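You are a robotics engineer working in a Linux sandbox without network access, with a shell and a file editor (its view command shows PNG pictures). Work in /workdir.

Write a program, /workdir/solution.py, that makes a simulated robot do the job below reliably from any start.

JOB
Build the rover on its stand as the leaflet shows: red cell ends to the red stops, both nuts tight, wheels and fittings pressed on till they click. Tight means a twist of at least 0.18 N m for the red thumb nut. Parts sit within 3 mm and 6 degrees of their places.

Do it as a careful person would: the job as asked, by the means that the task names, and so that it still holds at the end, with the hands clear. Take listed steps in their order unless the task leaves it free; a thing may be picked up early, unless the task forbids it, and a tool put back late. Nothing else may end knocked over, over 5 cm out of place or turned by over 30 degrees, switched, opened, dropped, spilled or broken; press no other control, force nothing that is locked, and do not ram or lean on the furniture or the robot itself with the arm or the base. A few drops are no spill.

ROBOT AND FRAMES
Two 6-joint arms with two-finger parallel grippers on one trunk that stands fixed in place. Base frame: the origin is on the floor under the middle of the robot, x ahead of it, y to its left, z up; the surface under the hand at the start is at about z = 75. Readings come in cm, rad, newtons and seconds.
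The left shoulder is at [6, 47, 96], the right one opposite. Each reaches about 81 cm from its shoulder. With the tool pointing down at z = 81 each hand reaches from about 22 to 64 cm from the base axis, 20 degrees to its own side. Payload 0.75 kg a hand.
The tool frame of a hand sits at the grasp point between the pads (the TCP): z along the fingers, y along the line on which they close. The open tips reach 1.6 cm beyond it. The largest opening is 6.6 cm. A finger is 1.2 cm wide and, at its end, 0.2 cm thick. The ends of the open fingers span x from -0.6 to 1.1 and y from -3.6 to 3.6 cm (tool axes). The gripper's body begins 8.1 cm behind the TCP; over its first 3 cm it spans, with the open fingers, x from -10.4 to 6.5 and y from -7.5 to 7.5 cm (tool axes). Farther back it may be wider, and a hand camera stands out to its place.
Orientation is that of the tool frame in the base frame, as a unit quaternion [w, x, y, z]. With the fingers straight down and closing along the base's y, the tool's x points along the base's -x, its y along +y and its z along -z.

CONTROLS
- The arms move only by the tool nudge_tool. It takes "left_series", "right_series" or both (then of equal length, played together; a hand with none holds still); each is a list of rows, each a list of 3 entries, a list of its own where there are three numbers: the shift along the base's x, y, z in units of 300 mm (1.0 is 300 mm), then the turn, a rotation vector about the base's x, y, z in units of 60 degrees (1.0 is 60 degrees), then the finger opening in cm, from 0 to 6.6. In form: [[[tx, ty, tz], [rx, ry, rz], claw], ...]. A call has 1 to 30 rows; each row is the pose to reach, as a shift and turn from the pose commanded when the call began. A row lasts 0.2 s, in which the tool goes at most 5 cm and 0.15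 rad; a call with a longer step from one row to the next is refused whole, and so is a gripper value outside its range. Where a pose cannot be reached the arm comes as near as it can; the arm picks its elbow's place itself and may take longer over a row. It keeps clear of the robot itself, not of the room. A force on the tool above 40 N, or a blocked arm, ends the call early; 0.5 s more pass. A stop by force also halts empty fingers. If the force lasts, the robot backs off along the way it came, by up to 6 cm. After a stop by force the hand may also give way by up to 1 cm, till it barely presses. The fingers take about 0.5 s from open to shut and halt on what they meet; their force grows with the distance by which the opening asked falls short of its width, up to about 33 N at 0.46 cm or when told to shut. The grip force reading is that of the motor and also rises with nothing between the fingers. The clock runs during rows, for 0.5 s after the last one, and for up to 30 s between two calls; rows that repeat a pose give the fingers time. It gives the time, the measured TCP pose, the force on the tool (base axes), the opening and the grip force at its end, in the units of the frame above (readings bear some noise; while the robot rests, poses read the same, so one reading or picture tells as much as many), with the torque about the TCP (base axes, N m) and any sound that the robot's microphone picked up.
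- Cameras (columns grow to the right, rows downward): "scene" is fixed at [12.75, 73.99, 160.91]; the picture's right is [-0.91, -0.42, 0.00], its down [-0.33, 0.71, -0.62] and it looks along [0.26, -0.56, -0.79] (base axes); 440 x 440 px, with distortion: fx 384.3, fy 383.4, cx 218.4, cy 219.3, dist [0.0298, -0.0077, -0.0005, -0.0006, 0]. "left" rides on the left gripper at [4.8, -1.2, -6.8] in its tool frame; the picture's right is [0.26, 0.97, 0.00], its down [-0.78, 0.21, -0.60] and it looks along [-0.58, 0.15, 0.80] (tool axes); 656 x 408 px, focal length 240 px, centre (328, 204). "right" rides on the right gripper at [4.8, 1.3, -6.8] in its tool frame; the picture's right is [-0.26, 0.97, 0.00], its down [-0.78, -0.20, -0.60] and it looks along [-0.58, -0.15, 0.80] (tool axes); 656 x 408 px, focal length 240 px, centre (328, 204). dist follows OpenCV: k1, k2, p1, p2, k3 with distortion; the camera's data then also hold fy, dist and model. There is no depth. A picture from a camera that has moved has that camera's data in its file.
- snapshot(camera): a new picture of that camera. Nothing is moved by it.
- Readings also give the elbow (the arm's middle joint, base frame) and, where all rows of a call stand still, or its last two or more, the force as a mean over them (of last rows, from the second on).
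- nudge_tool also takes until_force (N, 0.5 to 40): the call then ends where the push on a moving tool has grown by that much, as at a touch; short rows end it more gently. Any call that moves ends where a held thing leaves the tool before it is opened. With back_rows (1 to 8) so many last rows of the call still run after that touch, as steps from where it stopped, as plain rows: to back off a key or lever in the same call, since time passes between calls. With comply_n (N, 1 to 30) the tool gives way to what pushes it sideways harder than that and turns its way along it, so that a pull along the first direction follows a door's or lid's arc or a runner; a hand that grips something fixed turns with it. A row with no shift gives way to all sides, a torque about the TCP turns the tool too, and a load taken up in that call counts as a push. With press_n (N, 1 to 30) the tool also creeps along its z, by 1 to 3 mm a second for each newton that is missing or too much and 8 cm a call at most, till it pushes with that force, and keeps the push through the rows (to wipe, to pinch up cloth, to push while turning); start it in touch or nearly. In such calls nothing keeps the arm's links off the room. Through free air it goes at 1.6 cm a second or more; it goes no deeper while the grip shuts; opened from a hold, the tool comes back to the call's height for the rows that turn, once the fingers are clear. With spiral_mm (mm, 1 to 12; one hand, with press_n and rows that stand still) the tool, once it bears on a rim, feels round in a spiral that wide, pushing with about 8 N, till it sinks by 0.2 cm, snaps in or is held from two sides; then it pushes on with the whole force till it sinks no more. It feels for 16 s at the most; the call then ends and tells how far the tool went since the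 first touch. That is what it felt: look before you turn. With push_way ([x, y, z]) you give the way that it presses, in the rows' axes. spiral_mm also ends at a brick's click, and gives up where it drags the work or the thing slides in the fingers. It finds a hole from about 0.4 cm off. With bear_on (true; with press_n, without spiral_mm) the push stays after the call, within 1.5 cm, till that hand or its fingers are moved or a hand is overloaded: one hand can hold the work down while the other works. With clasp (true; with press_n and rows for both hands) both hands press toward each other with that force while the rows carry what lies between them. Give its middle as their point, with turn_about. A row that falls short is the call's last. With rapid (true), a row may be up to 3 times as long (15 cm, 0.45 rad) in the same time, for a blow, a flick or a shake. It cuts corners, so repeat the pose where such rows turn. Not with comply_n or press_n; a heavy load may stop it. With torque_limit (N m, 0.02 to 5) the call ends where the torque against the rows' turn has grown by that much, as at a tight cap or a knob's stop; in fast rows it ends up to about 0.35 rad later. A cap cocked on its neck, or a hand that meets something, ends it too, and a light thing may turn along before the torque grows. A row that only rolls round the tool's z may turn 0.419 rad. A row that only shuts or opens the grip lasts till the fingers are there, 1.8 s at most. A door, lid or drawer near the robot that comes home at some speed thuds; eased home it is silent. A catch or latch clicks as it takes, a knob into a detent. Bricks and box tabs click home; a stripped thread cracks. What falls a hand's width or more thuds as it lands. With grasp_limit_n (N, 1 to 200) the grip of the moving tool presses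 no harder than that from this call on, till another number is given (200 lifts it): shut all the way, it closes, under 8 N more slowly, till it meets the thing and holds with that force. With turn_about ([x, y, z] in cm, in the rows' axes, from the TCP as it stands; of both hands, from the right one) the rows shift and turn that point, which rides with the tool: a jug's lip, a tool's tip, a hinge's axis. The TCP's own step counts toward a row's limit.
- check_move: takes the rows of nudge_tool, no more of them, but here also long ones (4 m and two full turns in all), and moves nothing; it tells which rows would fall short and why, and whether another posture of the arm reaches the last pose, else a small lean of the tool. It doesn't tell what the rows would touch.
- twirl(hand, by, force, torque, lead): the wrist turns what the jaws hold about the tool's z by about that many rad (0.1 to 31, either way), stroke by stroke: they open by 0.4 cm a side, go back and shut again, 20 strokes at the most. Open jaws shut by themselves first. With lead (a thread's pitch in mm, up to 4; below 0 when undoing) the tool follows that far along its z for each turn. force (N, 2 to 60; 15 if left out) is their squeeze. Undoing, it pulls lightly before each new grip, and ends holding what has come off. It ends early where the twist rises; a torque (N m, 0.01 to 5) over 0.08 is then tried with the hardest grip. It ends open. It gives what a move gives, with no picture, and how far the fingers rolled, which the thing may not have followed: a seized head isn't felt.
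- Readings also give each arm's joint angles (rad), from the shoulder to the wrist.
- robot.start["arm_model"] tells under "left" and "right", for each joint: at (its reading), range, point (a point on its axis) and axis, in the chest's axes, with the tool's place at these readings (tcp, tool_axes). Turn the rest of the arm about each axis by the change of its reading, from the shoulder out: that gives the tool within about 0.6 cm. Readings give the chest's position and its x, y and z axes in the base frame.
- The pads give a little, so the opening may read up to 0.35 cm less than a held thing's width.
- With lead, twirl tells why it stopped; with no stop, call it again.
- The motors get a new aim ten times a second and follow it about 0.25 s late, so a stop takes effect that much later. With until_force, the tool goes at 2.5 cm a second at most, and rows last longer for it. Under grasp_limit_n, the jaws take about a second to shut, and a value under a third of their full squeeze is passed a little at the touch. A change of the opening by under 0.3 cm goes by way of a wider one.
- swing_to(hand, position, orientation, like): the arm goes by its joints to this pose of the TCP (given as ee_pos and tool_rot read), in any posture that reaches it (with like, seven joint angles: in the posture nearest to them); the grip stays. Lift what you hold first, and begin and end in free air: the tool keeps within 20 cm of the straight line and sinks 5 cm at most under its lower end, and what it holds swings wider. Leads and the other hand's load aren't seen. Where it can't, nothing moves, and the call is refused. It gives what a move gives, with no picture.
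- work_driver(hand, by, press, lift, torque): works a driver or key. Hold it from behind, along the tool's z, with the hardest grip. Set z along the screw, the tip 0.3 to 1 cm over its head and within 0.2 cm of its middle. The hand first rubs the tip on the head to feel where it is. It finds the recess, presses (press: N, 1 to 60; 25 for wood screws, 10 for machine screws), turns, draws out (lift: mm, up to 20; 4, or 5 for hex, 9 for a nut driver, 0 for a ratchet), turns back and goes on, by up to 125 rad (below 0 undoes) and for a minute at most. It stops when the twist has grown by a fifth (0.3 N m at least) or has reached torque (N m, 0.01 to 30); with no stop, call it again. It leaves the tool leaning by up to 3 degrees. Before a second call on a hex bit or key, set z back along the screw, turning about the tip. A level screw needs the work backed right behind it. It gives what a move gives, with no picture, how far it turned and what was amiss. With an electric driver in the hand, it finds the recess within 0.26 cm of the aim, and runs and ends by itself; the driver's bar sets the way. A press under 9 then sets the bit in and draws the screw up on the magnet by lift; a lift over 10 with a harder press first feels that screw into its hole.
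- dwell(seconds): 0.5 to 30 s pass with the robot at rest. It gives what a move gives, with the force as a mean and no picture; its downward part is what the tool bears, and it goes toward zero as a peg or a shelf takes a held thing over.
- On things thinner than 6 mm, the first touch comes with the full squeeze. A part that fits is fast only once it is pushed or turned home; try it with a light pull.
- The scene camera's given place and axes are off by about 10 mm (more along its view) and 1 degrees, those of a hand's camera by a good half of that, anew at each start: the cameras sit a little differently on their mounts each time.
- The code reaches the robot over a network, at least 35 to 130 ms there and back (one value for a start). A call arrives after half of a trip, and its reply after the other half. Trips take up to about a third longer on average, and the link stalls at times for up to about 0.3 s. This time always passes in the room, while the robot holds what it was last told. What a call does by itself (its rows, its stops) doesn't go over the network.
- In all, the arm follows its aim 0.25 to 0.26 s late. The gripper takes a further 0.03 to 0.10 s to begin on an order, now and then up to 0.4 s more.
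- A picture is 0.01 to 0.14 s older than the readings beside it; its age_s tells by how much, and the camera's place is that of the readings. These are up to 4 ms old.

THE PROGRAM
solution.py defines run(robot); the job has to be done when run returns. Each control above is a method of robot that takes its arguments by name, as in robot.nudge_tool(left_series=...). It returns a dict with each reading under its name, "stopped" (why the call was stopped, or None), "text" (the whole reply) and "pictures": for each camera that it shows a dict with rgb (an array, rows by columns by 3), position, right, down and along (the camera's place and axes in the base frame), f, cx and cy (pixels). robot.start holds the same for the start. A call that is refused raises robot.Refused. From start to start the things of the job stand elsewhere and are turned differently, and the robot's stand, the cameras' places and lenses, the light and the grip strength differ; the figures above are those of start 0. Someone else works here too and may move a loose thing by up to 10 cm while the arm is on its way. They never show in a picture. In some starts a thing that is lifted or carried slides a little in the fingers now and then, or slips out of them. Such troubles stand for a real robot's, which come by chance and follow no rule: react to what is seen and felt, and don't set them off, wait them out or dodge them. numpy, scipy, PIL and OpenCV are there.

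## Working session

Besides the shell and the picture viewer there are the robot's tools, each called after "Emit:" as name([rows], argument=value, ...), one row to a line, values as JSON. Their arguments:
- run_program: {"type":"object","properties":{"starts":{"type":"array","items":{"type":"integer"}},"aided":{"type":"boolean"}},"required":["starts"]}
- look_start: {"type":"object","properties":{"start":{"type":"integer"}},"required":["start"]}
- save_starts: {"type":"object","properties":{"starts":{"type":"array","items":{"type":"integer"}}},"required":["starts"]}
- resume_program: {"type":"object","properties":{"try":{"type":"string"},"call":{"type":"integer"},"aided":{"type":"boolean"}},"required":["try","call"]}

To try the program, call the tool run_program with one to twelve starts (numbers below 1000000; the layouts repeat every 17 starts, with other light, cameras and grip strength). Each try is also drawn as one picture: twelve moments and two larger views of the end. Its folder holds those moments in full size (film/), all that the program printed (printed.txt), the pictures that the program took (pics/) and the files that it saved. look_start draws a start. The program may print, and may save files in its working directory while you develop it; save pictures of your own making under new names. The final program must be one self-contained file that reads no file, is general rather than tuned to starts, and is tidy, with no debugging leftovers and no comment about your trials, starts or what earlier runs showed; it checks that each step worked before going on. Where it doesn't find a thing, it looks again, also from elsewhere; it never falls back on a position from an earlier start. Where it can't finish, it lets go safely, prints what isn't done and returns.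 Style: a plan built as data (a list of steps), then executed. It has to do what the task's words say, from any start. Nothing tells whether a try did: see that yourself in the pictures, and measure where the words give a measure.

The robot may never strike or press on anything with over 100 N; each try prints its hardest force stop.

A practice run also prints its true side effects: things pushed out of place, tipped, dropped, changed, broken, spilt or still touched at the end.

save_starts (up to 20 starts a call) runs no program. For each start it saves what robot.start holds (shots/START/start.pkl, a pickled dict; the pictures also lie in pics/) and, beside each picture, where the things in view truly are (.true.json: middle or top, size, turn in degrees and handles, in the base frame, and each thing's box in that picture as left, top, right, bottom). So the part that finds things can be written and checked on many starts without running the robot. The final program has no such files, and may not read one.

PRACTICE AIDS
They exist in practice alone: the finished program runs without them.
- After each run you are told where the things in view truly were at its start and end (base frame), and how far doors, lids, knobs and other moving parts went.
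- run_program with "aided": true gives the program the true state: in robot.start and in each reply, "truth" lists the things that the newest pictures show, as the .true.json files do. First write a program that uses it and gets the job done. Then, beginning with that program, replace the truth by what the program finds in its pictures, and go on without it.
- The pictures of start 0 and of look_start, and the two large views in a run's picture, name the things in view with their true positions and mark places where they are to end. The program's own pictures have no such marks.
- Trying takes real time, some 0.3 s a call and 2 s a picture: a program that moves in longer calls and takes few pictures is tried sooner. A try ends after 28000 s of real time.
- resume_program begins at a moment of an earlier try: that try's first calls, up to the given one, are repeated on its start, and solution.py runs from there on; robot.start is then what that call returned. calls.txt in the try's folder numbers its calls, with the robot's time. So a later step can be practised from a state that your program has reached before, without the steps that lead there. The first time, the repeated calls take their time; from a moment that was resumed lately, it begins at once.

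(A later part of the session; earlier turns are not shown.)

View /workdir/runs/035_start77/film.png

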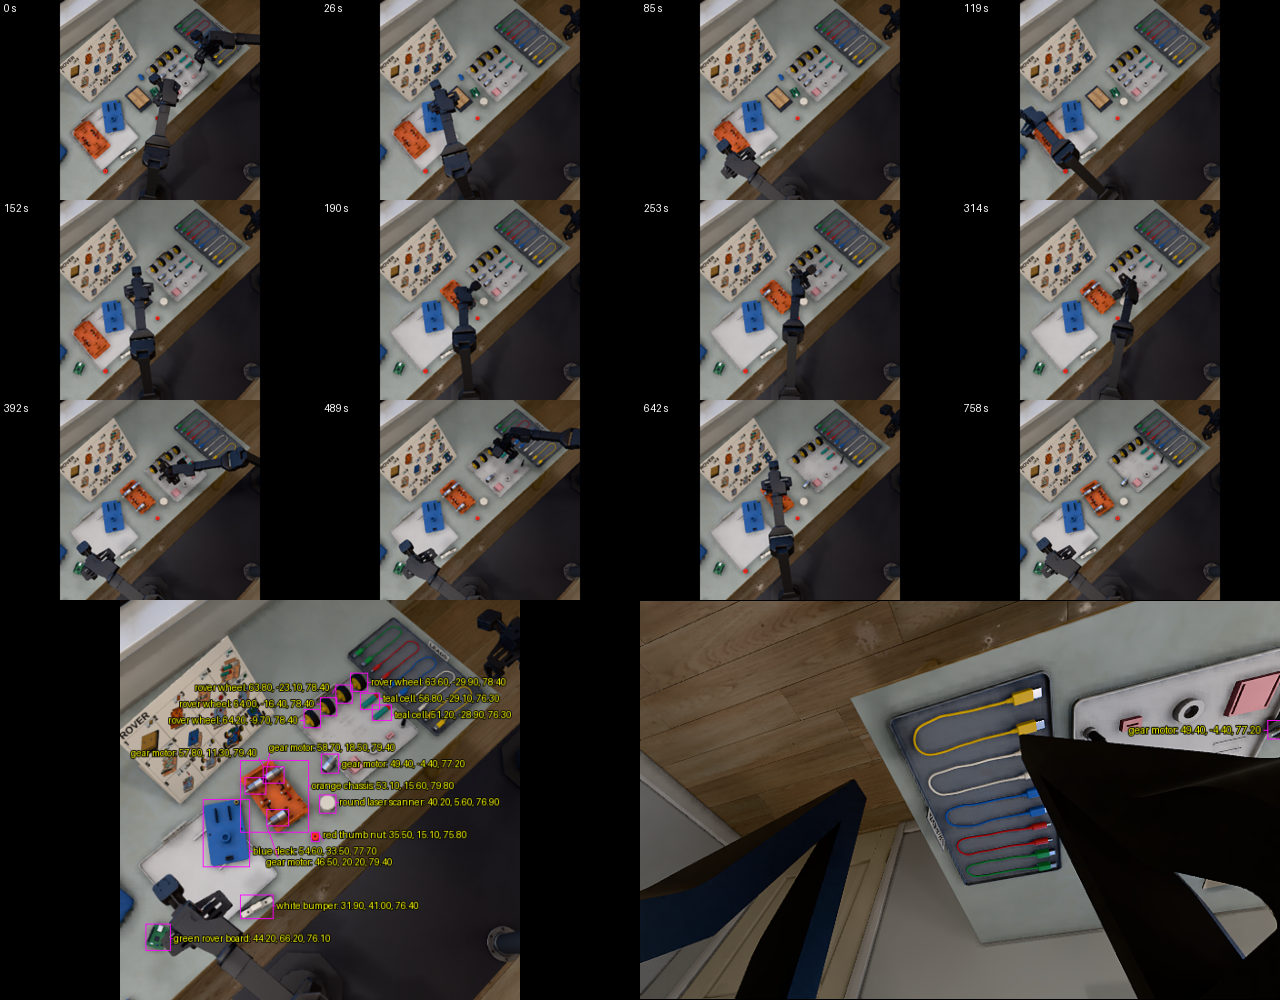

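```bash
cd /workdir; cat src/d_robot.py | sed -n 1,83p; python dev/cmds.py 035_start77 234 300 2>&1 | cut -c1-200
```

```text
# ---------------------------------------------------------------- the robot's build

LOWEST = np.array([-3.054, -1.815, 0.035, -3.054, -1.833, -3.054])
HIGHEST = np.array([3.054, 1.222, 3.107, 3.054, 2.199, 3.054])
SPARE = np.array([0.1, 0.025, 0.1, 0.1, 0.1, 0.1])
UPPER_ARM, FOREARM, WRIST = np.array([5.955, 0, 30.0]), 30.0, 19.97
CRANK = np.arctan2(UPPER_ARM[0], UPPER_ARM[2])
WIDEST, TIP = 6.6, np.array([0.28, 0, 1.6])
DOWN = np.diag([-1.0, 1, -1, 1])


class Linkage:
    """The joints of one arm."""

    def __init__(self, side):
        self.sign = -1 if side == "left" else 1
        self.shoulder = np.array([6, -47.0 * self.sign, 96])

    def frames(self, q):
        """The frames of the six joints and of the tool."""
        s = self.sign
        out = [pose(self.shoulder) @ rot_z(s * q[0])]
        for link in (rot_y(q[1]), pose(UPPER_ARM) @ rot_y(q[2]), shift(z=FOREARM) @ rot_z(s * q[3]),
                     rot_y(q[4]), rot_z(s * q[5]), shift(z=WRIST)):
            out.append(out[-1] @ link)
        return np.array(out)

    def tool(self, q):
        return self.frames(q)[6]

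    def jacobian(self, q):
        frames = self.frames(q)
        axes = frames[np.arange(6), :3, [2, 1, 1, 2, 1, 2]] * np.array([self.sign, 1, 1, self.sign, 1, self.sign])[:, None]
        return np.r_[np.cross(axes, frames[6, :3, 3] - frames[:6, :3, 3]).T, axes.T]

    def joints(self, tools):
        """Joint angles for one or many tool poses; the elbow is straight for those out of reach."""
        wrist = tools[..., :3, 3] - WRIST * tools[..., :3, 2] - self.shoulder
        swing, out, up = np.arctan2(wrist[..., 1], wrist[..., 0]), np.hypot(wrist[..., 0], wrist[..., 1]), wrist[..., 2]
        upper = norm(UPPER_ARM)
        elbow = np.arccos(np.clip((out ** 2 + up ** 2 - upper ** 2 - FOREARM ** 2) / (2 * upper * FOREARM), -1, 1))
        lift = np.arctan2(out, up) - np.arctan2(FOREARM * np.sin(elbow), upper + FOREARM * np.cos(elbow))
        c, s, cp, sp = np.cos(swing), np.sin(swing), np.cos(lift + elbow), np.sin(lift + elbow)
        forearm = np.stack([np.stack(row, -1) for row in ((c * cp, s * cp, -sp), (-s, c, 0 * c), (c * sp, s * sp, cp))], -2)
        hand = forearm @ tools[..., :3, :3]
        return np.stack([self.sign * swing, lift - CRANK, elbow + CRANK,
                         self.sign * np.arctan2(hand[..., 1, 2], hand[..., 0, 2]),
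                         np.arccos(np.clip(hand[..., 2, 2], -1, 1)),
                         self.sign * np.arctan2(hand[..., 2, 1], -hand[..., 2, 0])], -1)


def strain(q):
    """How awkward postures are; infinite near a joint's stop, a straight elbow or wrist, or the robot's chest."""
    room = (np.minimum(q - LOWEST, HIGHEST - q) - SPARE).min(-1)
    elbow, wrist = q[..., 2] - CRANK, q[..., 4]
    ahead = np.cos(q[..., 0]) * (norm(UPPER_ARM) * np.sin(q[..., 1] + CRANK) + FOREARM * np.sin(q[..., 1] + q[..., 2]))
    cost = 2 * ramp(elbow, 0.9, 0.3) ** 2 + 2.5 * ramp(wrist, 0.7, 0.13) ** 4 + ramp(room, 0.3, 0) ** 2 + ramp(ahead, 19, 15.5)
    return np.where((room > 0) & (elbow > 0.3) & (wrist > 0.13) & (ahead > 15.5), cost, np.inf)


def finger(side, gap, zs):
    """The piece of a finger between two heights along the tool."""
    corners = []
    for z in zs:
        back = TIP[2] - z
        corners += [(x, side * (gap / 2 + y), z) for x in (-0.22 - 0.359 * back, 0.79 + 0.193 * back)
                    for y in (0.098 * back, 0.1 + 0.456 * back)]
    return Solid(corners, "black")


def fingers(gap, zs=(TIP[2], -4.6)):
    return [finger(s, gap, zs) for s in SIGNS]


def knuckles(gap):
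    return [box((-3.2, 2.5), (s * (gap / 2 + 0.4), s * (gap / 2 + 3.1)), (-8.1, -4.4), "black") for s in SIGNS]


# Crossbar, counterpart of the camera, camera and wrist.
HAND_BODY = [box((-3.2, 3.0), (-7.5, 7.5), (-12, -8.1), "black"), box((-10.4, -3), (-2.4, 2.4), (-13.3, -8.1), "black"),
             box((3, 6.5), (-2.7, 2.7), (-10, -5.4), "black"), box((-4, 4), (-4, 4), (-23, -12), "black")]
235 22 dcmd [1047 1292 -946  132 -964 -681] dq [1033 1290 -930  133 -967 -668] q-cmd [-6 11 24 -7 -7  7] [ 19.15 -55.48 -21.94] [-3.2  4.8  1.8]
237 4 dcmd [  -6  161 -239   26   58  -45] dq [   0  157 -233   24   56  -41] q-cmd [ 0  7 30 -9 -9 11] [ 1.74 -2.44 -2.06] [-4.4  5.1  0.4]
239 2 dcmd [  7  54 -82 -14  29  19] dq [  0  53 -76  -5  22  -1] q-cmd [ -7   6  36   0 -15  -9] [ 0.42 -0.58 -0.79] [-4.7  5.7  0.6]
240 4 dcmd [   4  113 -176  -17   63   24] dq [   7   80 -164  -19   58   29] q-cmd [ -4 -27  48  -2 -20  -4] [ 0.74 -1.41  0.29] [-10.   10.7   4.6]
241 3 dcmd [-11  26 -10  -1   6   2] dq [ 0  3 -2 -7 -5  9] q-cmd [  6 -50  56  -9 -31   3] [ 0.12 -0.02 -0.01] [-6.7  6.6  5. ]
242 3 dcmd [-1 15 -4  5  5 -9] dq [ 0 -1  5  7 -2 -7] q-cmd [  8 -65  65  -7 -37   6] [-0.09  0.   -0.13] [-8.   8.7  5.2]
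243 1 dcmd [0 0 0 0 0 0] dq [ 0  1 -2  0  2  0] q-cmd [  8 -64  63  -7 -35   6] [ 0.01  0.   -0.01] [-7.5  8.4  4.2]
244 1 dcmd [0 0 0 0 0 0] dq [0 0 0 0 0 0] q-cmd [  8 -64  63  -7 -35   6] [0.   0.01 0.  ] [-8.4  7.8  4.7]
245 4 dcmd [ -11 -234  347   34 -118  -46] dq [ -14 -150  311   28 -103  -43] q-cmd [  5  19  28 -13 -20   9] [-1.61  3.23 -0.91] [ 4.9 -5.1 -1.6]
247 13 dcmd [-222 -518  269 -124  772  949] dq [-214 -513  232 -130  804  944] q-cmd [ 12  24 -10 -19  11   4] [-2.75 20.75 16.8 ] [ 5.1 -3.2  0.6]
249 16 dcmd [-849 -871  911  -47   91 -242] dq [-843 -894  904  -43   98 -227] q-cmd [ 19   1 -16 -16  18  18] [-18.03  36.92   6.69] [2.  0.4 2. ]
269 24 dcmd [1283 1147 -804 -466 -882 3120] dq [1256 1144 -787 -395 -860 3044] q-cmd [ -8  -2   0  56  41 -58] [ 11.12 -57.06 -19.58] [-2.4  3.7  0.4]
271 4 dcmd [-101  106  -21  189 -153 -240] dq [ -92   97  -21  196 -147 -245] q-cmd [  0 -11   0  63  46 -62] [ 3.46  0.98 -4.35] [-3.3  4.3  3.4]
273 3 dcmd [ 28  46 -98 -69  98  71] dq [  12   55 -110  -79  105   75] q-cmd [-15  -2 -12  53  54 -59] [ 0.76 -0.54 -0.38] [-3.2  4.6  3. ]
274 3 dcmd [  4 -15   5  20  -5 -18] dq [  2  -2   5  16 -18  -8] q-cmd [-17  11 -12  49  40 -48] [-0.21 -0.37  0.04] [ 1.5 -0.3  1.8]
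275 3 dcmd [ 1 15 -4  2  1 -2] dq [ 1  0  0  5  5 -6] q-cmd [-17  -4  -8  52  44 -53] [-0.17 -0.02  0.01] [-0.8  3.5  2.4]
276 3 dcmd [-4  2  0 -1  0  0] dq [ 2  0 -3 -2  4  0] q-cmd [-11  -6 -11  51  48 -53] [-0.03 -0.04  0.  ] [-1.   3.1  3.6]
277 3 dcmd [0 1 0 2 0 0] dq [ 2  3 -4 -7 -2  6] q-cmd [ -9  -3 -15  43  46 -46] [ 0.   -0.11  0.  ] [-2.2  2.   3. ]
278 3 dcmd [-5  0  0  0  0  0] dq [-2 -3  6  9 -3 -6] q-cmd [ -6  -6  -9  51  43 -52] [-0.03  0.05  0.  ] [-0.6  1.5  2.6]
279 3 dcmd [ 4  1  0 -1  0  0] dq [ 0  0  1  2 -4 -1] q-cmd [-10  -7  -8  55  39 -54] [-0.03 -0.07 -0.03] [-0.3  0.4  2.6]
280 3 dcmd [-5  0  0 -1  0  0] dq [  2   0   6  -5 -10   5] q-cmd [ -4  -7  -2  51  29 -49] [ 0.   -0.03  0.  ] [ 0.6 -0.3  2.1]
281 3 dcmd [-1  1  0  2  0  0] dq [ -2  -2  -4   8   8 -14] q-cmd [ -5  -9  -6  58  38 -62] [-0.05  0.05  0.  ] [-1.5  2.1  3.3]
282 3 dcmd [-1  1  0 -1  0  0] dq [ 0  0  0 -1  0  3] q-cmd [ -5 -10  -6  58  38 -59] [0.08 0.06 0.01] [-0.4  2.1  3.6]
283 3 dcmd [ 5  1  0 -2  0  0] dq [  2   4  -7 -14   9  14] q-cmd [ -7  -8 -13  46  47 -46] [0.08 0.   0.02] [-0.3  1.5  2.6]
284 3 dcmd [ -5 -31   8   3  -4   1] dq [-4 -6 11 10 -7 -8] q-cmd [ -7  17 -10  53  43 -55] [-0.05  0.12  0.01] [ 1.9 -0.9  0. ]
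285 3 dcmd [ 5 32 -8  2  4 -2] dq [  0   9 -14   7   0  -7] q-cmd [-12  -6 -16  58  40 -60] [ 0.06 -0.25 -0.04] [-2.1  3.1  4.6]
286 3 dcmd [-11  67 -75   8   5 -15] dq [  2  44 -77   2   7  -4] q-cmd [  1 -29 -18  52  42 -48] [ 0.82 -1.22 -0.02] [-6.1  5.8 14.7]
287 2 dcmd [-4 13 -3 -3  1  0] dq [ 0  5 -9  2  0 -7] q-cmd [  5 -38 -24  57  41 -55] [ 0.11 -0.12 -0.02] [-6.2  6.5 18.9]
288 2 dcmd [-3  8 -2 -3  1  3] dq [  2   2  -2 -16  -2   9] q-cmd [ 10 -44 -23  44  38 -49] [ 0.04 -0.06 -0.01] [-7.5  6.7 21.8]
289 2 dcmd [-3  6 -2  8  0 -6] dq [-4  1 -5 17  4 -7] q-cmd [  9 -49 -27  52  42 -50] [ 0.05  0.   -0.01] [-7.2  6.9 21.3]
290 2 dcmd [-2  5 -1 -4  1  1] dq [ 0  2 -5  2  3 -2] q-cmd [ 11 -52 -30  58  44 -53] [ 0.05 -0.06  0.  ] [-6.9  7.  22.7]
291 2 dcmd [-2  4 -1 -2  0  0] dq [ 0  2  0 -2 -1 -2] q-cmd [ 13 -54 -29  58  43 -55] [ 0.02 -0.02  0.  ] [-9.1  8.  23.9]
292 2 dcmd [-2  3 -1 -2  1  4] dq [ 0  2  0 -8 -7  6] q-cmd [ 15 -55 -28  53  35 -52] [ 0.1  -0.05  0.  ] [-7.2  5.7 22.7]
293 2 dcmd [-2  2 -1  4  0 -5] dq [ 0  0  0  0 -2  0] q-cmd [ 17 -57 -28  49  33 -48] [ 0.01 -0.02  0.  ] [-7.3  5.9 24.7]
294 3 dcmd [-2  2 -1  1  0  0] dq [ -3   3  -2   1 -25   0] q-cmd [ 16 -56 -29  49   8 -47] [ 0.27 -0.2   0.04] [-2.  -1.4 19. ]
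295 3 dcmd [-1  1  0  1  0  0] dq [  0  11 -21  -3  11   8] q-cmd [ 17 -46 -50  45  19 -39] [ 0.2  -0.16  0.01] [-0.8 -3.6 18.3]
296 3 dcmd [ -1 -34  10   0  -5   2] dq [ -2 -11  19  -2  -7   0] q-cmd [ 15 -23 -41  43  17 -41] [-0.05  0.28  0.03] [ 3.1 -7.4 11.1]
297 1 dcmd [  22   -2   29  -64 -150   73] dq [  -3    0   34  -28 -112   27] q-cmd [ -9 -21 -36  79  55 -87] [ 0.4  -0.64  0.09] [-1.4  3.8 12. ]
298 1 dcmd [0 0 0 0 0 0] dq [ -2   2   1 -10  -7  10] q-cmd [-11 -19 -35  69  48 -77] [0.15 0.02 0.01] [-1.3  1.6 11.6]
299 4 dcmd [ -6 -83  54 -38 -62  30] dq [ -4 -35  74 -12 -66  14] q-cmd [-10  28 -15  95  44 -94] [-0.37  0.46  0.21] [ 2.8 -3.8 -2.4]
300 12 dcmd [ -343  -300   364  1060   417 -1023] dq [-333 -326  359  932  419 -895] q-cmd [  0   2 -20 -34  46  34] [-0.45 15.81  4.94] [-0.6  0.1  1. ]
```

```bash
cd /workdir && wc -l src/*.py && cat src/f_arm.py
```

```text
   255 src/a_geometry.py
   145 src/b_parts.py
   330 src/c_vision.py
    83 src/d_robot.py
   450 src/e_world.py
    45 src/e_zchart.py
   142 src/f_arm.py
   155 src/g_planner.py
   471 src/h_skills.py
   465 src/i_plan.py
    49 src/j_run.py
  2590 total


# ---------------------------------------------------------------- moving an arm

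class Trouble(Exception):
    """Something didn't go as planned; the step may be tried anew."""


class Arm(Eye):
    """Moves by joint readings. Friction leaves each joint behind its command, so the rows lead by that much."""

    PLAY = np.array([4.5, 3.0, 5.8, 1.1, 0.7, 3.0]) / 1000
    PLAY_PER_CM = np.array([0, 0.17, 0, 0, 0, 0]) / 1000
    SAG = np.array([0, 19.0, 8.4, 0.5, 2.0, -1.3]) / 1000
    SCATTER = np.array([2.0, 2.0, 3.0, 2.5, 3.0, 3.0]) / 1000
    STIFFNESS = np.array([170, 190, 175, 50, 50, 15.0])

    def __init__(self, robot, estimator, side):
        self.robot = robot
        super().__init__(estimator, side, robot.start)
        self.claw, self.held, self.grip, self.heard = WIDEST, None, None, ""
        self.reset_command(self.joints - self.SAG)

    @property
    def joints(self):
        return self.tool.joints

    @property
    def pose(self):
        return self.tool.pose

    @property
    def clicked(self):
        """Whether a part was heard to snap in, and not to pop out since."""
        return self.heard.rfind("snap") > self.heard.rfind("pop")

    def take(self, reply):
        super().take(reply)
        self.force, self.torque = (np.array(reply[self.side + name]) for name in ("_contact_force", "_torque"))

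    def reset_command(self, command):
        """Starts afresh from some commanded joints, as at the outset or after a stop."""
        self.command, self.sag, self.sag_doubt = command, self.SAG, np.full(6, 0.012 ** 2)

    def call(self, control, **arguments):
        reply = getattr(self.robot, control)(**arguments)
        self.take(reply)
        self.heard += " " + str(reply.get("heard") or "")
        return reply

    def send(self, commands):
        """Leads the commanded joints through some postures; tells why the arm stopped early, if it did."""
        tools = [self.linkage.tool(self.command)]
        for command in commands:
            tools += list(between(tools[-1], self.linkage.tool(command), 4.9, 0.147))
        while len(tools) > 1:
            rows = []
            for tool in tools[1:31]:
                step = step_between(tools[0], tool)
                if norm(step[3:]) > 2.8:
                    break
                rows.append([(step[:3] / 30).tolist(), (step[3:] * 3 / PI).tolist(), float(self.claw)])
            reply = self.call("nudge_tool", **{self.side + "_series": rows})
            stopped = reply["stopped"] or next((key for key in reply if "out of reach" in key), None)
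            if stopped:
                self.reset_command(self.joints if reply["stopped"] else self.joints - self.SAG)
                return stopped
            tools = tools[len(rows):]
        self.command = commands[-1]
        return None

    def play(self, posture):
        tool = self.linkage.tool(posture)
        return self.PLAY + self.PLAY_PER_CM * norm((tool[:3, 3] - 12 * tool[:3, 2] - self.linkage.shoulder)[:2])

    def follow(self, path, push=None):
        """Goes through postures, one a row. With push (N, base axes) it is taken to end in touch."""
        lead, last, commands, before = np.zeros(6), self.joints, [], self.joints
        for posture in path:
            moving = np.abs(posture - last) > 0.0009
            lead, last = np.where(moving, np.sign(posture - last), lead), np.where(moving, posture, last)
            extra = 0 if push is None else self.linkage.jacobian(posture)[:3].T @ push / 100 / self.STIFFNESS
            commands.append(posture - self.sag + lead * self.play(posture) + extra)
        stopped = self.send(commands + commands[-1:])
        self.sag_doubt = self.sag_doubt + (0.02 * np.abs(self.joints - before).max()) ** 2 + 0.0009 ** 2
        if not stopped and push is None:
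            off = self.joints - path[-1]
            off += (lead == 0) * np.sign(off) * self.play(path[-1])
            gain = ((lead != 0) | (np.abs(self.joints - before) > 0.004)) / (1 + self.SCATTER ** 2 / self.sag_doubt)
            self.sag = np.clip(self.sag + gain * off, self.SAG - 0.05, self.SAG + 0.05)
            self.sag_doubt = (1 - gain) * self.sag_doubt
        return stopped

    def postures(self, tools):
        path = self.tool.joints_for(tools)
        if (path < LOWEST).any() or (path > HIGHEST).any() or (path[:, 2] + self.tool.offsets[2] < CRANK + 0.05).any() \
                or np.abs(np.diff(np.r_[[self.joints], path], axis=0)).max() > 1:
            raise Trouble("a pose is out of reach")
        return path

    def go(self, path, push=None):
        stopped = self.follow(path, push)
        if stopped:
            raise Trouble(f"the {self.side} arm stopped: {stopped}")

    def line(self, target, stride=1.5):
        """Goes straight to a pose through free air."""
        self.go(self.postures(between(self.pose, target, stride, 0.1)))

    def bear(self, *targets, push=(0, 0, 0)):
        """Goes slowly through poses where it may touch something."""
        legs = [between(start, end, 0.3, 0.05) for start, end in zip((self.pose, *targets), targets)]
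        self.go(self.postures(np.concatenate(legs)), push)

    def miss(self, target, point=TIP):
        return carry(target, point) - carry(self.pose, point)

    def settle(self, target, tolerance, along=None, point=TIP):
        """Corrects the pose till a point of the hand is near its aim or meets something; along one direction it may be farther off."""
        sag = self.sag
        for attempt in range(12):
            miss = self.miss(target, point)
            if attempt and -self.force @ unit(miss) > 8:
                self.sag = sag
                self.relax()
                return
            if along is not None:
                miss -= 0.7 * along * (miss @ along)
            if norm(miss) < tolerance * (1 + attempt / 12) and norm(step_between(self.pose, target)[3:]) < 0.7 * DEG:
                return
            self.line(target)

    def jaws(self, opening):
        self.claw = float(np.clip(opening, 0, WIDEST))
        self.send([self.command])

    def relax(self):
        """Takes the command back to where the arm is, so that it no longer pushes."""
        self.send([self.joints - self.sag])

    def snapshot(self):
        return self.view(self.robot.snapshot(camera=self.side)["pictures"][self.side])
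```

```bash
cd /workdir && cat src/h_skills.py
```

```text
# ---------------------------------------------------------------- looking, taking and setting down

SMALL = NUT, SENSOR, BOARD, BUMPER, LIDAR
PARKED = {"left": pose((30, 52, 104)) @ DOWN, "right": pose((30, -48, 104)) @ DOWN}

# Places (x, y), headings and leans from which each hand looks the table over.
SURVEY = {"left": ((41, 46, 0, -8), (33, 62, 0, -8), (31, 30, -10, -8), (45, 27, -15, 0), (33, 10, -20, -8)),
          "right": ((44, -4, 25, -5), (42, -16, 10, -8), (31, -14, 10, -8), (53, -22, 10, 12))}
# Distances, slants and swings from which a lost thing is looked for.
OUTLOOKS = (29, 12, 0), (25, 33, 55), (25, 33, -55), (35, 20, 0), (22, 10, 25), (24, 40, 0)


def distinct(kind, poses):
    """Some poses of a thing, less those that are much like an earlier one."""
    out, axes = [], [2] if kind.round else [0, 1, 2]
    for where in poses:
        if not any(norm(carry(where, kind.middle) - carry(other, kind.middle)) < 0.6
                   and (where[:3, axes] * other[:3, axes]).sum(0).min() > 0.99 for other in out):
            out.append(where)
    return out


class Workshop:
    """Both arms and the world: finds things, takes them and carries them."""

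    def __init__(self, robot):
        self.robot, self.world = robot, World()
        self.arms = {side: Arm(robot, self.world.filter, side) for side in ("left", "right")}
        self.slots, self.clutter, self.last_grip = [], [], None
        self.shunned = {kind: np.zeros(2 * len(GRIPS[kind])) for kind in KIT}

    def holder(self, thing):
        return next((arm for arm in self.arms.values() if arm.held is thing), None)

    def obstacles(self, near=None, without=None):
        """Points on all that isn't held; close together around some place."""
        out = [self.world.chart.easel, np.zeros((1, 3)), *self.clutter]
        for thing in self.world.things:
            if thing is not without and not self.holder(thing):
                out.append(carry(thing.pose, thing.kind.coarse))
                if near is not None and norm(thing.middle - near) < thing.kind.size + 7:
                    fine = carry(thing.pose, thing.kind.fine)
                    out.append(fine[np.linalg.norm(fine - near, axis=1) < 7])
        return np.concatenate(out)

    def travel(self, arm, target, opening=None):
        """Takes a hand to a pose by a clear way, after getting the other one out of the way."""
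        for other in self.arms.values():
            if other is not arm and other.held is None and min(norm((other.pose - end)[:2, 3]) for end in (target, arm.pose)) < 36 \
                    and norm((other.pose - PARKED[other.side])[:3, 3]) > 5:
                other.go(plan_way(other, PARKED[other.side], self.obstacles()))
        path = plan_way(arm, target, self.obstacles())
        arm.claw = arm.claw if opening is None else opening
        arm.go(path)

    def look(self, arm, *first):
        """Takes a picture and measures some things in it; returns it with what came of each."""
        view = arm.snapshot()
        if arm.held is None and arm.gap > 6.4 and arm.calibrations < 5:
            arm.calibrations += arm.calibrate(view) > 0.62
        return view, *[self.world.observe(arm, view, thing) for thing in first]

    def view_from(self, arm, point, distance, slant=10, swing=0):
        """A reachable tool pose from which the camera has a point in its free middle field."""
        away = point - arm.linkage.shoulder
        for lean in range(slant, 70, 6):
            tool = rot_z(np.arctan2(away[1], away[0]) + swing * DEG) @ rot_y((16 - lean) * DEG) @ DOWN
            sight = tool[:3, :3] @ unit([-0.3, -0.13 * arm.linkage.sign, 1])
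            tool[:3, 3] = point - distance * sight - tool[:3, :3] @ arm.lens.local[:3, 3]
            if strain(arm.tool.joints_for(tool)) < 2:
                return tool
        return None

    def sweep(self, arm, tool, kinds, every_rest=False, least=SURE):
        """Looks from a pose: measures the known things and seeks some kinds."""
        self.travel(arm, self.within_reach(arm, tool), WIDEST)
        view = self.look(arm)[0]
        for kind in sorted(KIT, key=lambda kind: (kind.count > 1 and arm.side == "right" and not self.linked(), KIT.index(kind))):
            unseen = [thing for thing in self.world.of(kind) if not self.world.observe(arm, view, thing)]
            if kind.count > 1 and arm.side == "right" and not self.linked():
                continue
            if kind in kinds or any(exposure(view, kind, thing.pose)[2] > 0.5 for thing in unseen):
                self.world.discover(arm, view, kind, range(len(kind.rests) if every_rest else 1), least)
        arm.aim(view)
        self.world.chart.add(view)

    def linked(self):
        """Whether it is known how the two arms stand to each other."""
        left, right = self.arms.values()
        return np.trace(right.tool.doubt(left.tool, np.array([45, 0, TABLE]))[1][:2, :2]) < 1.0

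    def lacking(self, credit=0.0):
        return [kind for kind in KIT if sum(thing.credit > credit for thing in self.world.of(kind)) < kind.count]

    def survey(self):
        """Finds the whole kit."""
        for side, views in SURVEY.items():
            arm = self.arms[side]
            for stand in self.world.of(STAND)[:1] * (side == "right"):
                for distance in (30, 36, 42):
                    tool = self.view_from(arm, stand.middle, distance, 30)
                    if tool is not None and not self.linked():
                        self.sweep(arm, tool, [])
            for x, y, yaw, lean in views:
                self.sweep(arm, pose((x, y, 98)) @ rot_z(yaw * DEG) @ rot_y(-lean * DEG) @ DOWN, self.lacking(1.6))
        self.world.chart.find_easel()
        for kind in self.lacking():
            self.seek(kind)
        if not self.world.of(STAND):
            raise Trouble("the stand isn't to be found")
        for kind in KIT:
            for thing in sorted(self.world.of(kind), key=lambda thing: -thing.credit)[kind.count:]:
                self.world.things.remove(thing)

    def look_at(self, point, distance, slant=10, swing=0):
        """The nearest free arm that can look at a point, and the tool's pose for that."""
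        for arm in sorted(self.arms.values(), key=lambda arm: norm(arm.linkage.shoulder - point)):
            tool = self.view_from(arm, point, distance, slant, swing)
            if tool is not None and arm.held is None and min(*clearance(tool, WIDEST, self.obstacles()), *headroom(tool, WIDEST)) > 1.9:
                return arm, tool
        return None

    def hinted(self, kind):
        """Close views of the free places where the pictures hinted most at some kind of thing."""
        hints = [(quality, carry(where, kind.middle)) for quality, other, where in self.world.hints
                 if other is kind and not self.world.overlapping(kind, where)]
        places = []
        for _, middle in sorted(hints, key=lambda hint: -sum(quality ** 2 for quality, near in hints if norm(near - hint[1]) < 2)):
            if all(norm(middle - place) > 5 for place in places):
                places.append(middle)
        return [(place, 19 + kind.size, 25, 0) for place in places[:4]]

    def seek(self, kind):
        """Looks for missing things: where they were hinted at, then all over the table, then for the likeliest."""
        table = [(np.array([x, y, TABLE]), 28, 20, swing) for swing in (0, 40) for x in (58, 36)
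                 for y in ((-30, -12, 6, 24, 42, 60, 76) if x > 40 else (76, 60, 42, 24, 6, -12, -30))]
        for views, least in ((None, SURE), (table, SURE), (None, LIKELY)):
            for view in views or self.hinted(kind):
                found = self.look_at(*view) if kind in self.lacking() else None
                if found:
                    self.sweep(*found, [kind], True, least)

    def relocate(self, arm, view, thing):
        """Seeks a thing on the table near where it was; tells if it was found."""
        for candidate in self.world.nearby(arm, view, thing, False):
            rivals = self.world.overlapping(thing.kind, candidate.found.pose)
            if candidate.quality > SURE and not any(rival in view.seen for rival in rivals):
                self.world.adopt(arm, view, thing, candidate, True)
                return True
        return False

    def weigh(self, views, thing, guess):
        """How well a guess at a thing's pose suits some views, and its fit in the last one that shows it."""
        kind, fits = thing.kind, []
        for view in views:
            fits += filter(None, [self.world.refit(view, thing, guess, spread(0.45, 4))])
        rivals = [rival for rival in self.world.overlapping(kind, guess) if rival is not thing and any(rival in view.seen for view in views)]
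        if not fits or any(rival.kind is kind for rival in rivals):
            return 0, None
        return sum(found.quality for found in fits) / max(len(fits), 1.3) - 0.15 * bool(rivals), fits[-1]

    def recover(self, thing):
        """Finds a thing that isn't where it was, by the pose that best suits pictures from several places."""
        kind, aim, views, rated = thing.kind, thing.middle * [1, 1, 0] + TABLE * UP, [], []
        for outlook, least in zip(OUTLOOKS, (np.inf, SURE, SURE - 0.04, SURE - 0.1, SURE - 0.15, LIKELY)):
            found = self.look_at(aim, *outlook)
            if not found:
                continue
            self.travel(*found, WIDEST)
            arm, view = found[0], self.look(found[0])[0]
            if not thing.lost and self.world.observe(arm, view, thing, SURE - 0.06):
                return
            views.append(view)
            fresh = sorted(self.world.nearby(arm, view, thing, True), key=lambda candidate: -candidate.quality)
            guesses = distinct(kind, [candidate.found.pose for candidate in [best for _, best in rated[:3]] + fresh])[:9]
            guesses += [twin for guess in guesses[:4] for twin in kind.twins(guess)]
            rated = sorted(filter(lambda entry: entry[0], (self.weigh(views, thing, guess) for guess in guesses)), key=lambda entry: -entry[0])
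            for merit, best in rated[:1]:
                if merit > least and best.camera is view.camera:
                    self.world.adopt(arm, view, thing, best, True, True)
                    thing.lost = False
                    return
                aim = carry(best.found.pose, kind.middle) if merit > LIKELY else aim
        self.world.things.remove(thing)
        self.seek(kind)
        raise Trouble(f"the {kind.name} isn't where it was")

    def costs(self, kind, where, without, run_up=None):
        """Costs and tool poses, for each arm and grip, of holding a thing at some pose."""
        middle = carry(where, kind.middle)
        obstacles = self.obstacles(middle, without)
        obstacles = obstacles[np.linalg.norm(obstacles - middle, axis=1) < 30]
        found = [hand_poses(arm, kind, where, obstacles, run_up) for arm in self.arms.values()]
        costs, tools = np.concatenate([costs for costs, _ in found]), [tool for _, tools in found for tool in tools]
        for k, tool in enumerate(tools):
            if tool is not None and headroom(tool, WIDEST)[1] < 2.6:
                costs[k] += self.world.chart.grazing(tool, WIDEST)
        return costs + self.shunned[kind], tools

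    def bare_spots(self, thing):
        """A few places with room for a thing, away from the stand and handy for the left arm."""
        cells, room = Chart.CELLS, self.world.chart.room()
        for other in self.world.things:
            if other is not thing:
                reach = 15.5 if other.kind is STAND else min(other.kind.size, 6)
                room = np.minimum(room, np.linalg.norm((cells - other.middle)[..., :2], axis=2) - reach)
        away = np.linalg.norm((cells - self.arms["left"].linkage.shoulder)[..., :2], axis=2)
        merit = np.where((room > 0.7 * thing.kind.size + 1) & (cells[..., 0] > 28), np.minimum(room, 6) - np.abs(away - 42) / 5, -np.inf)
        spots = []
        while len(spots) < 5 and merit.max() > -2:
            spots.append(cells.reshape(-1, 3)[merit.argmax()] + 0.2 * UP)
            merit[np.linalg.norm(cells - spots[-1], axis=2) < 8] = -np.inf
        return spots

    def resting_places(self, thing):
        """Poses in which a thing could be set down; what can roll goes only between the tray's ridges."""
        kind, obstacles, out = thing.kind, self.obstacles(without=thing), []
        rest = kind.rests[kind is ANTENNA]
        rolls = kind.round and abs(rest[2, 2]) < 0.5
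        options = []
        for spot, yaw in self.slots + [(spot, 0) for spot in self.bare_spots(thing) if not rolls]:
            if rolls:
                options += [(spot, yaw - np.arctan2(rest[1, 2], rest[0, 2]) + k * PI) for k in range(2)]
            else:
                options += [(spot, k * PI / 6) for k in range(1 if kind.round else 12)]
        for spot, yaw in options:
            where = pose(spot) @ rot_z(yaw) @ pose(-carry(rest, kind.pivot) * [1, 1, 0]) @ rest
            near = obstacles[np.linalg.norm(obstacles - spot, axis=1) < kind.size + 4]
            if not len(near) or kind.hull.distance(carry(inv(where), near)).min() > 1.0:
                out.append(where)
        return out

    def route(self, thing, goal_costs, aside=False):
        """The first leg of the cheapest way to a goal: arm, grip, tool pose, and where to set the thing down, if at all."""
        kind = thing.kind
        costs, tools = self.costs(kind, thing.pose, thing)
        total, relay = costs + goal_costs + (np.inf if aside else 0), None
        if total.min() > 6.5 and thing.parent is None:
            stand = self.world.of(STAND)[0]
            places = [where for where in self.resting_places(thing) if not aside or norm(where[:2, 3] - stand.middle[:2]) > 18]
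            if places:
                table = np.array([self.costs(kind, where, thing)[0] for where in places])
                onward = (table + goal_costs).min(1)
                for _ in range(2):
                    onward = np.minimum(onward, (table + (table + onward[:, None]).min(0) + 2.5).min(1))
                sums = costs + table + onward[:, None] + 2
                if sums.min() < total.min():
                    place = sums.min(1).argmin()
                    total, relay = sums[place], places[place]
        if np.isinf(total.min()):
            thing.lost = thing.parent is None and not thing.fitted
            raise Trouble(f"no grip takes the {kind.name} to its place")
        k, count = total.argmin(), len(GRIPS[kind])
        self.last_grip = kind, k
        return list(self.arms.values())[k // count], GRIPS[kind][k % count], tools[k], relay

    def take(self, thing, arm, grip, tool):
        """Grips a thing; tells False if a closer look shows that it lies otherwise than planned for."""
        kind, planned = thing.kind, thing.pose
        for back, opening in ((7, WIDEST), (kind.size / 3 + 1.8, max(grip.opening, min(WIDEST, grip.width + 2.5)))):
            aim = self.stand_off(arm, self.grip_pose(thing, grip, tool), back)
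            if back == 7:
                self.travel(arm, aim, opening)
            else:
                arm.claw = opening
                arm.line(aim)
            view, seen = self.look(arm, thing)
            if thing.parent is not None:
                if not seen and not self.world.observe(arm, view, thing, 0.3, [(0, 0), (0.3, 3)]):
                    raise Trouble(f"the {kind.name} isn't seen")
            elif back == 7 and seen:
                self.world.check_ends(arm, view, thing)
            elif not (seen or self.relocate(arm, view, thing) or self.world.observe(arm, view, thing, 0.3)):
                self.recover(thing)
                return False
            axes = [2] if kind.round else [0, 1, 2]
            if norm(carry(planned, kind.middle) - thing.middle) > 2.5 or (planned[:3, axes] * thing.pose[:3, axes]).sum(0).min() < 0.985:
                return False
        aim = self.grip_pose(thing, grip, tool)
        arm.claw = grip.opening
        near = aim @ shift(z=-min(back, 2.0))
        arm.line(near)
        arm.settle(near, 0.12, aim[:3, 2])
        arm.line(aim, stride=0.7)
        arm.settle(aim, 0.14)
        self.note_spot(thing)
        arm.heard = ""
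        arm.jaws(0)
        loose, excess = thing.parent is None and not thing.fitted, arm.gap - grip.width
        if not -0.57 < excess < (0.08 if loose else 0.33):
            arm.jaws(grip.opening)
            arm.line(aim @ shift(z=-4))
            if loose and 0 < excess < 0.7:
                self.note_rim(aim, grip)
            thing.loosen(spread(0.5, 8))
            thing.lost = loose
            raise Trouble(f"the fingers don't close on the {kind.name} alone")
        thing.attach(arm.tool, spread(0.15, 3))
        arm.held, arm.grip = thing, grip
        return True

    def stand_off(self, arm, tool, back):
        """A pose some way back along the fingers, raised till the hand's body has room."""
        obstacles = self.obstacles()
        poses = [self.within_reach(arm, shift(z=rise) @ tool @ shift(z=-back)) for rise in (0, 1, 2, 3.5, 5)]
        needed = min(1.8, clearance(tool, WIDEST, obstacles)[1])
        return next((out for out in poses if clearance(out, WIDEST, obstacles)[1] >= needed - 0.2), poses[0])

    def roofed(self, thing, where):
        """Whether some of the rover hangs over a thing at some pose."""
        rover = [carry(other.pose, other.kind.coarse) for other in self.world.things if other.fitted and other is not thing]
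        above = np.concatenate([np.zeros((1, 3))] + [points - height * UP for points in rover for height in (1, 2.5, 4)])
        above = above[above[:, 2] > carry(where, thing.kind.middle)[2]]
        return thing.kind.hull.distance(carry(inv(where), above)).min(initial=9) < 0.5

    def lift(self, arm, from_table):
        """Raises the held thing, after drawing it out from under the rover if need be."""
        thing, obstacles = arm.held, self.obstacles()
        if from_table and thing.kind in SMALL and self.roofed(thing, thing.pose):
            steps = [pose(length * rot_z(k * PI / 4)[:3, 0] + 0.3 * UP) for length in (1.5, 3, 4.5) for k in range(8)]
            steps = [step for step in steps if not self.roofed(thing, step @ thing.pose)]
            rooms = [way_room(arm, arm.tool.joints_for(between(arm.pose, step @ arm.pose, 1, 1)), obstacles, 0).min() for step in steps]
            if steps:
                arm.line(self.within_reach(arm, steps[np.minimum(rooms, 0.3).argmax()] @ arm.pose), stride=0.7)
        arm.line(self.within_reach(arm, shift(z=3.5) @ arm.pose))

    @staticmethod
    def grip_pose(thing, grip, like):
        """The tool's pose for a grip, turned about a round thing's axis so as to be like another pose."""
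        if not thing.kind.round:
            return thing.pose @ grip.tool
        return nearest_spin(thing.pose, like @ inv(grip.tool)) @ grip.tool

    @staticmethod
    def within_reach(arm, tool):
        """A pose, drawn toward the shoulder as far as the arm needs."""
        inward = unit((arm.linkage.shoulder - tool[:3, 3]) * [1, 1, 0])
        for _ in range(12):
            if arm.tool.joints_for(tool)[2] + arm.tool.offsets[2] > CRANK + 0.22:
                break
            tool = pose(0.4 * inward) @ tool
        return tool

    def note_spot(self, thing):
        """Remembers where a thing is taken from, and the slot or the bare floor that it leaves."""
        kind, where, chart = thing.kind, thing.pose, self.world.chart
        if thing.taken_from is None and kind in (MOTOR, CELL, WHEEL) and abs(where[2, 2]) < 0.2:
            self.slots.append((np.r_[carry(where, kind.pivot)[:2], TABLE + 0.45], np.arctan2(where[1, 2], where[0, 2])))
        if thing.taken_from is None and kind is CHASSIS:
            chart.bare[chart.cell(carry(where, kind.fine * 0.9))] = True
        if thing.parent is None and (thing.taken_from is None or carry(where, kind.hull.corners)[:, 2].min() < TABLE + 1.2):
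            thing.taken_from = where

    def note_rim(self, tool, grip):
        """Remembers that something low, like a tray's rim, runs by one of the open fingers of a tool."""
        along = unit(np.cross(tool[:3, 1], UP))
        tips = carry(tool, TIP + np.outer(SIGNS, Y) * (grip.opening / 2 + 0.1))
        self.clutter.append(np.array([tip + a * along + b * UP for tip in tips for a in np.arange(-3, 3.1, 0.4) for b in (0, 0.4, 0.8)]))

    def holds(self, arm, view=None):
        """Measures the held thing anew, as it may have slid; tells if it was seen."""
        return self.world.observe(arm, view or self.look(arm)[0], arm.held, 0.2, [(0.05, 1), (0.3, 7), (0.6, 14)])

    @staticmethod
    def check_grip(arm):
        """Notes a thing that has slipped out as lost, somewhere under the hand."""
        thing = arm.held
        if thing is not None and arm.gap < 0.5 * arm.grip.width - 0.1:
            thing.attach(None, spread(0.1, 2))
            arm.held = None
            if not thing.fitted:
                thing.local[2, 3] -= thing.middle[2] - TABLE - 1
                thing.lost = True
            raise Trouble(f"the {thing.kind.name} slipped out")

    def check_hold(self, arm, *others):
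        """Measures the held thing and some others; tells which of these were seen."""
        self.check_grip(arm)
        view = self.look(arm)[0]
        seen = [self.world.observe(arm, view, other, 0.45) for other in others]
        if not self.holds(arm, view):
            raise Trouble(f"the {arm.held.kind.name} isn't seen in the fingers")
        return view, *seen

    def in_sight(self, arm, tool, thing):
        """What share of a thing the camera would show from a tool pose, past the hand and its load."""
        lens = Lens(tool @ arm.lens.local, middle=(328, 204), shape=(408, 656))
        lens.blockers = placed(fingers(arm.gap) + knuckles(arm.gap), tool)
        load = [] if arm.held is None else placed(arm.held.kind.solids, tool @ arm.held.local)
        return exposure(lens, thing.kind, thing.pose, load)[2] * np.isfinite(strain(arm.tool.joints_for(tool)))

    def peek(self, arm, over, base):
        """Measures a thing that the load would hide from a pose by looking past the load."""
        obstacles, options = self.obstacles(), []
        for aside, k in itertools.product((7, 11, 15, 19), range(8)):
            tool = pose(aside * rot_z(k * PI / 4)[:3, 0] + 3 * UP) @ over
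            if way_room(arm, [arm.tool.joints_for(tool)], obstacles)[0] > 1.5:
                options.append((min(self.in_sight(arm, tool, base), 0.8) - 0.015 * aside, tool))
        seen = None
        for _, tool in sorted(options, key=lambda option: -option[0])[:3]:
            self.travel(arm, tool)
            seen = self.check_hold(arm, base)[1]
            if seen:
                return
        if seen is False or np.trace(base.doubt(arm.tool)[1][:2, :2]) > 0.4 ** 2:
            raise Trouble(f"the {base.kind.name} isn't seen")

    def let_go(self, arm, parent=None):
        """Opens the fingers and draws the hand back."""
        arm.held.attach(parent, spread(0.1, 2))
        arm.held = None
        arm.jaws(arm.grip.opening)
        arm.line(self.stand_off(arm, arm.pose, 4.5))

    def set_down(self, arm, where):
        """Lays the held thing down; from a little higher if it can't be seen how that sits in the fingers."""
        thing, k = arm.held, GRIPS[arm.held.kind].index(arm.grip)
        tool = hand_poses(arm, thing.kind, where, self.obstacles(carry(where, thing.kind.middle)))[1][k]
        tool = self.hand_for(arm, where, arm.pose) if tool is None else tool
        self.travel(arm, self.within_reach(arm, shift(z=3) @ tool))
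        self.check_grip(arm)
        sure = self.holds(arm)
        arm.line(shift(z=1.2) @ self.hand_for(arm, where, tool))
        arm.settle(shift(z=1.2) @ self.hand_for(arm, where, tool), 0.1 if thing.kind is ANTENNA else 0.25, UP)
        arm.bear(shift(z=-0.2 if sure else 0.4) @ self.hand_for(arm, where, tool))
        self.let_go(arm)
        thing.loosen(spread(0.2, 3))
        thing.lost = not sure

    @staticmethod
    def hand_for(arm, where, like):
        """The tool's pose that gives the held thing some pose."""
        thing = arm.held
        return (nearest_spin(where, like @ thing.local) if thing.kind.round else where) @ inv(thing.local)

    def hand_over(self, giver, goal_costs):
        """Holds the antenna out between the arms till the other hand has it; returns that hand."""
        thing, sign, hand = giver.held, giver.linkage.sign, Thing(self.world.filter, HAND)
        where = pose((36, 0, 90)) @ rot_z(sign * 75 * DEG - np.arctan2(*giver.grip.tool[1::-1, 2]))
        self.travel(giver, where @ giver.grip.tool)
        self.check_hold(giver)
        hand.reset(giver.tool, np.eye(4), spread(0.01, 0.1))
        self.world.things.append(hand)
        try:
            mine = np.repeat([arm is giver for arm in self.arms.values()], len(GRIPS[thing.kind]))
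            arm, grip, tool, _ = self.route(thing, np.where(mine, np.inf, goal_costs))
            if not self.take(thing, arm, grip, tool):
                raise Trouble(f"the {thing.kind.name} has shifted in the fingers")
        finally:
            self.world.things.remove(hand)
        giver.held = None
        giver.jaws(3)
        giver.line(giver.pose @ shift(z=-9))
        return arm

    def fetch(self, thing, goal_costs, aside=False):
        """Gets a thing into a hand that suits a goal, setting it down and taking it anew where need be; or lays it aside."""
        for _ in range(9):
            if thing.lost:
                self.recover(thing)
            arm, grip, tool, relay = self.route(thing, goal_costs, aside)
            from_table = thing.parent is None
            if self.take(thing, arm, grip, tool):
                self.lift(arm, from_table)
                if relay is not None:
                    self.set_down(arm, relay)
                if relay is None or aside:
                    return arm
        raise Trouble(f"the {thing.kind.name} couldn't be taken")
```

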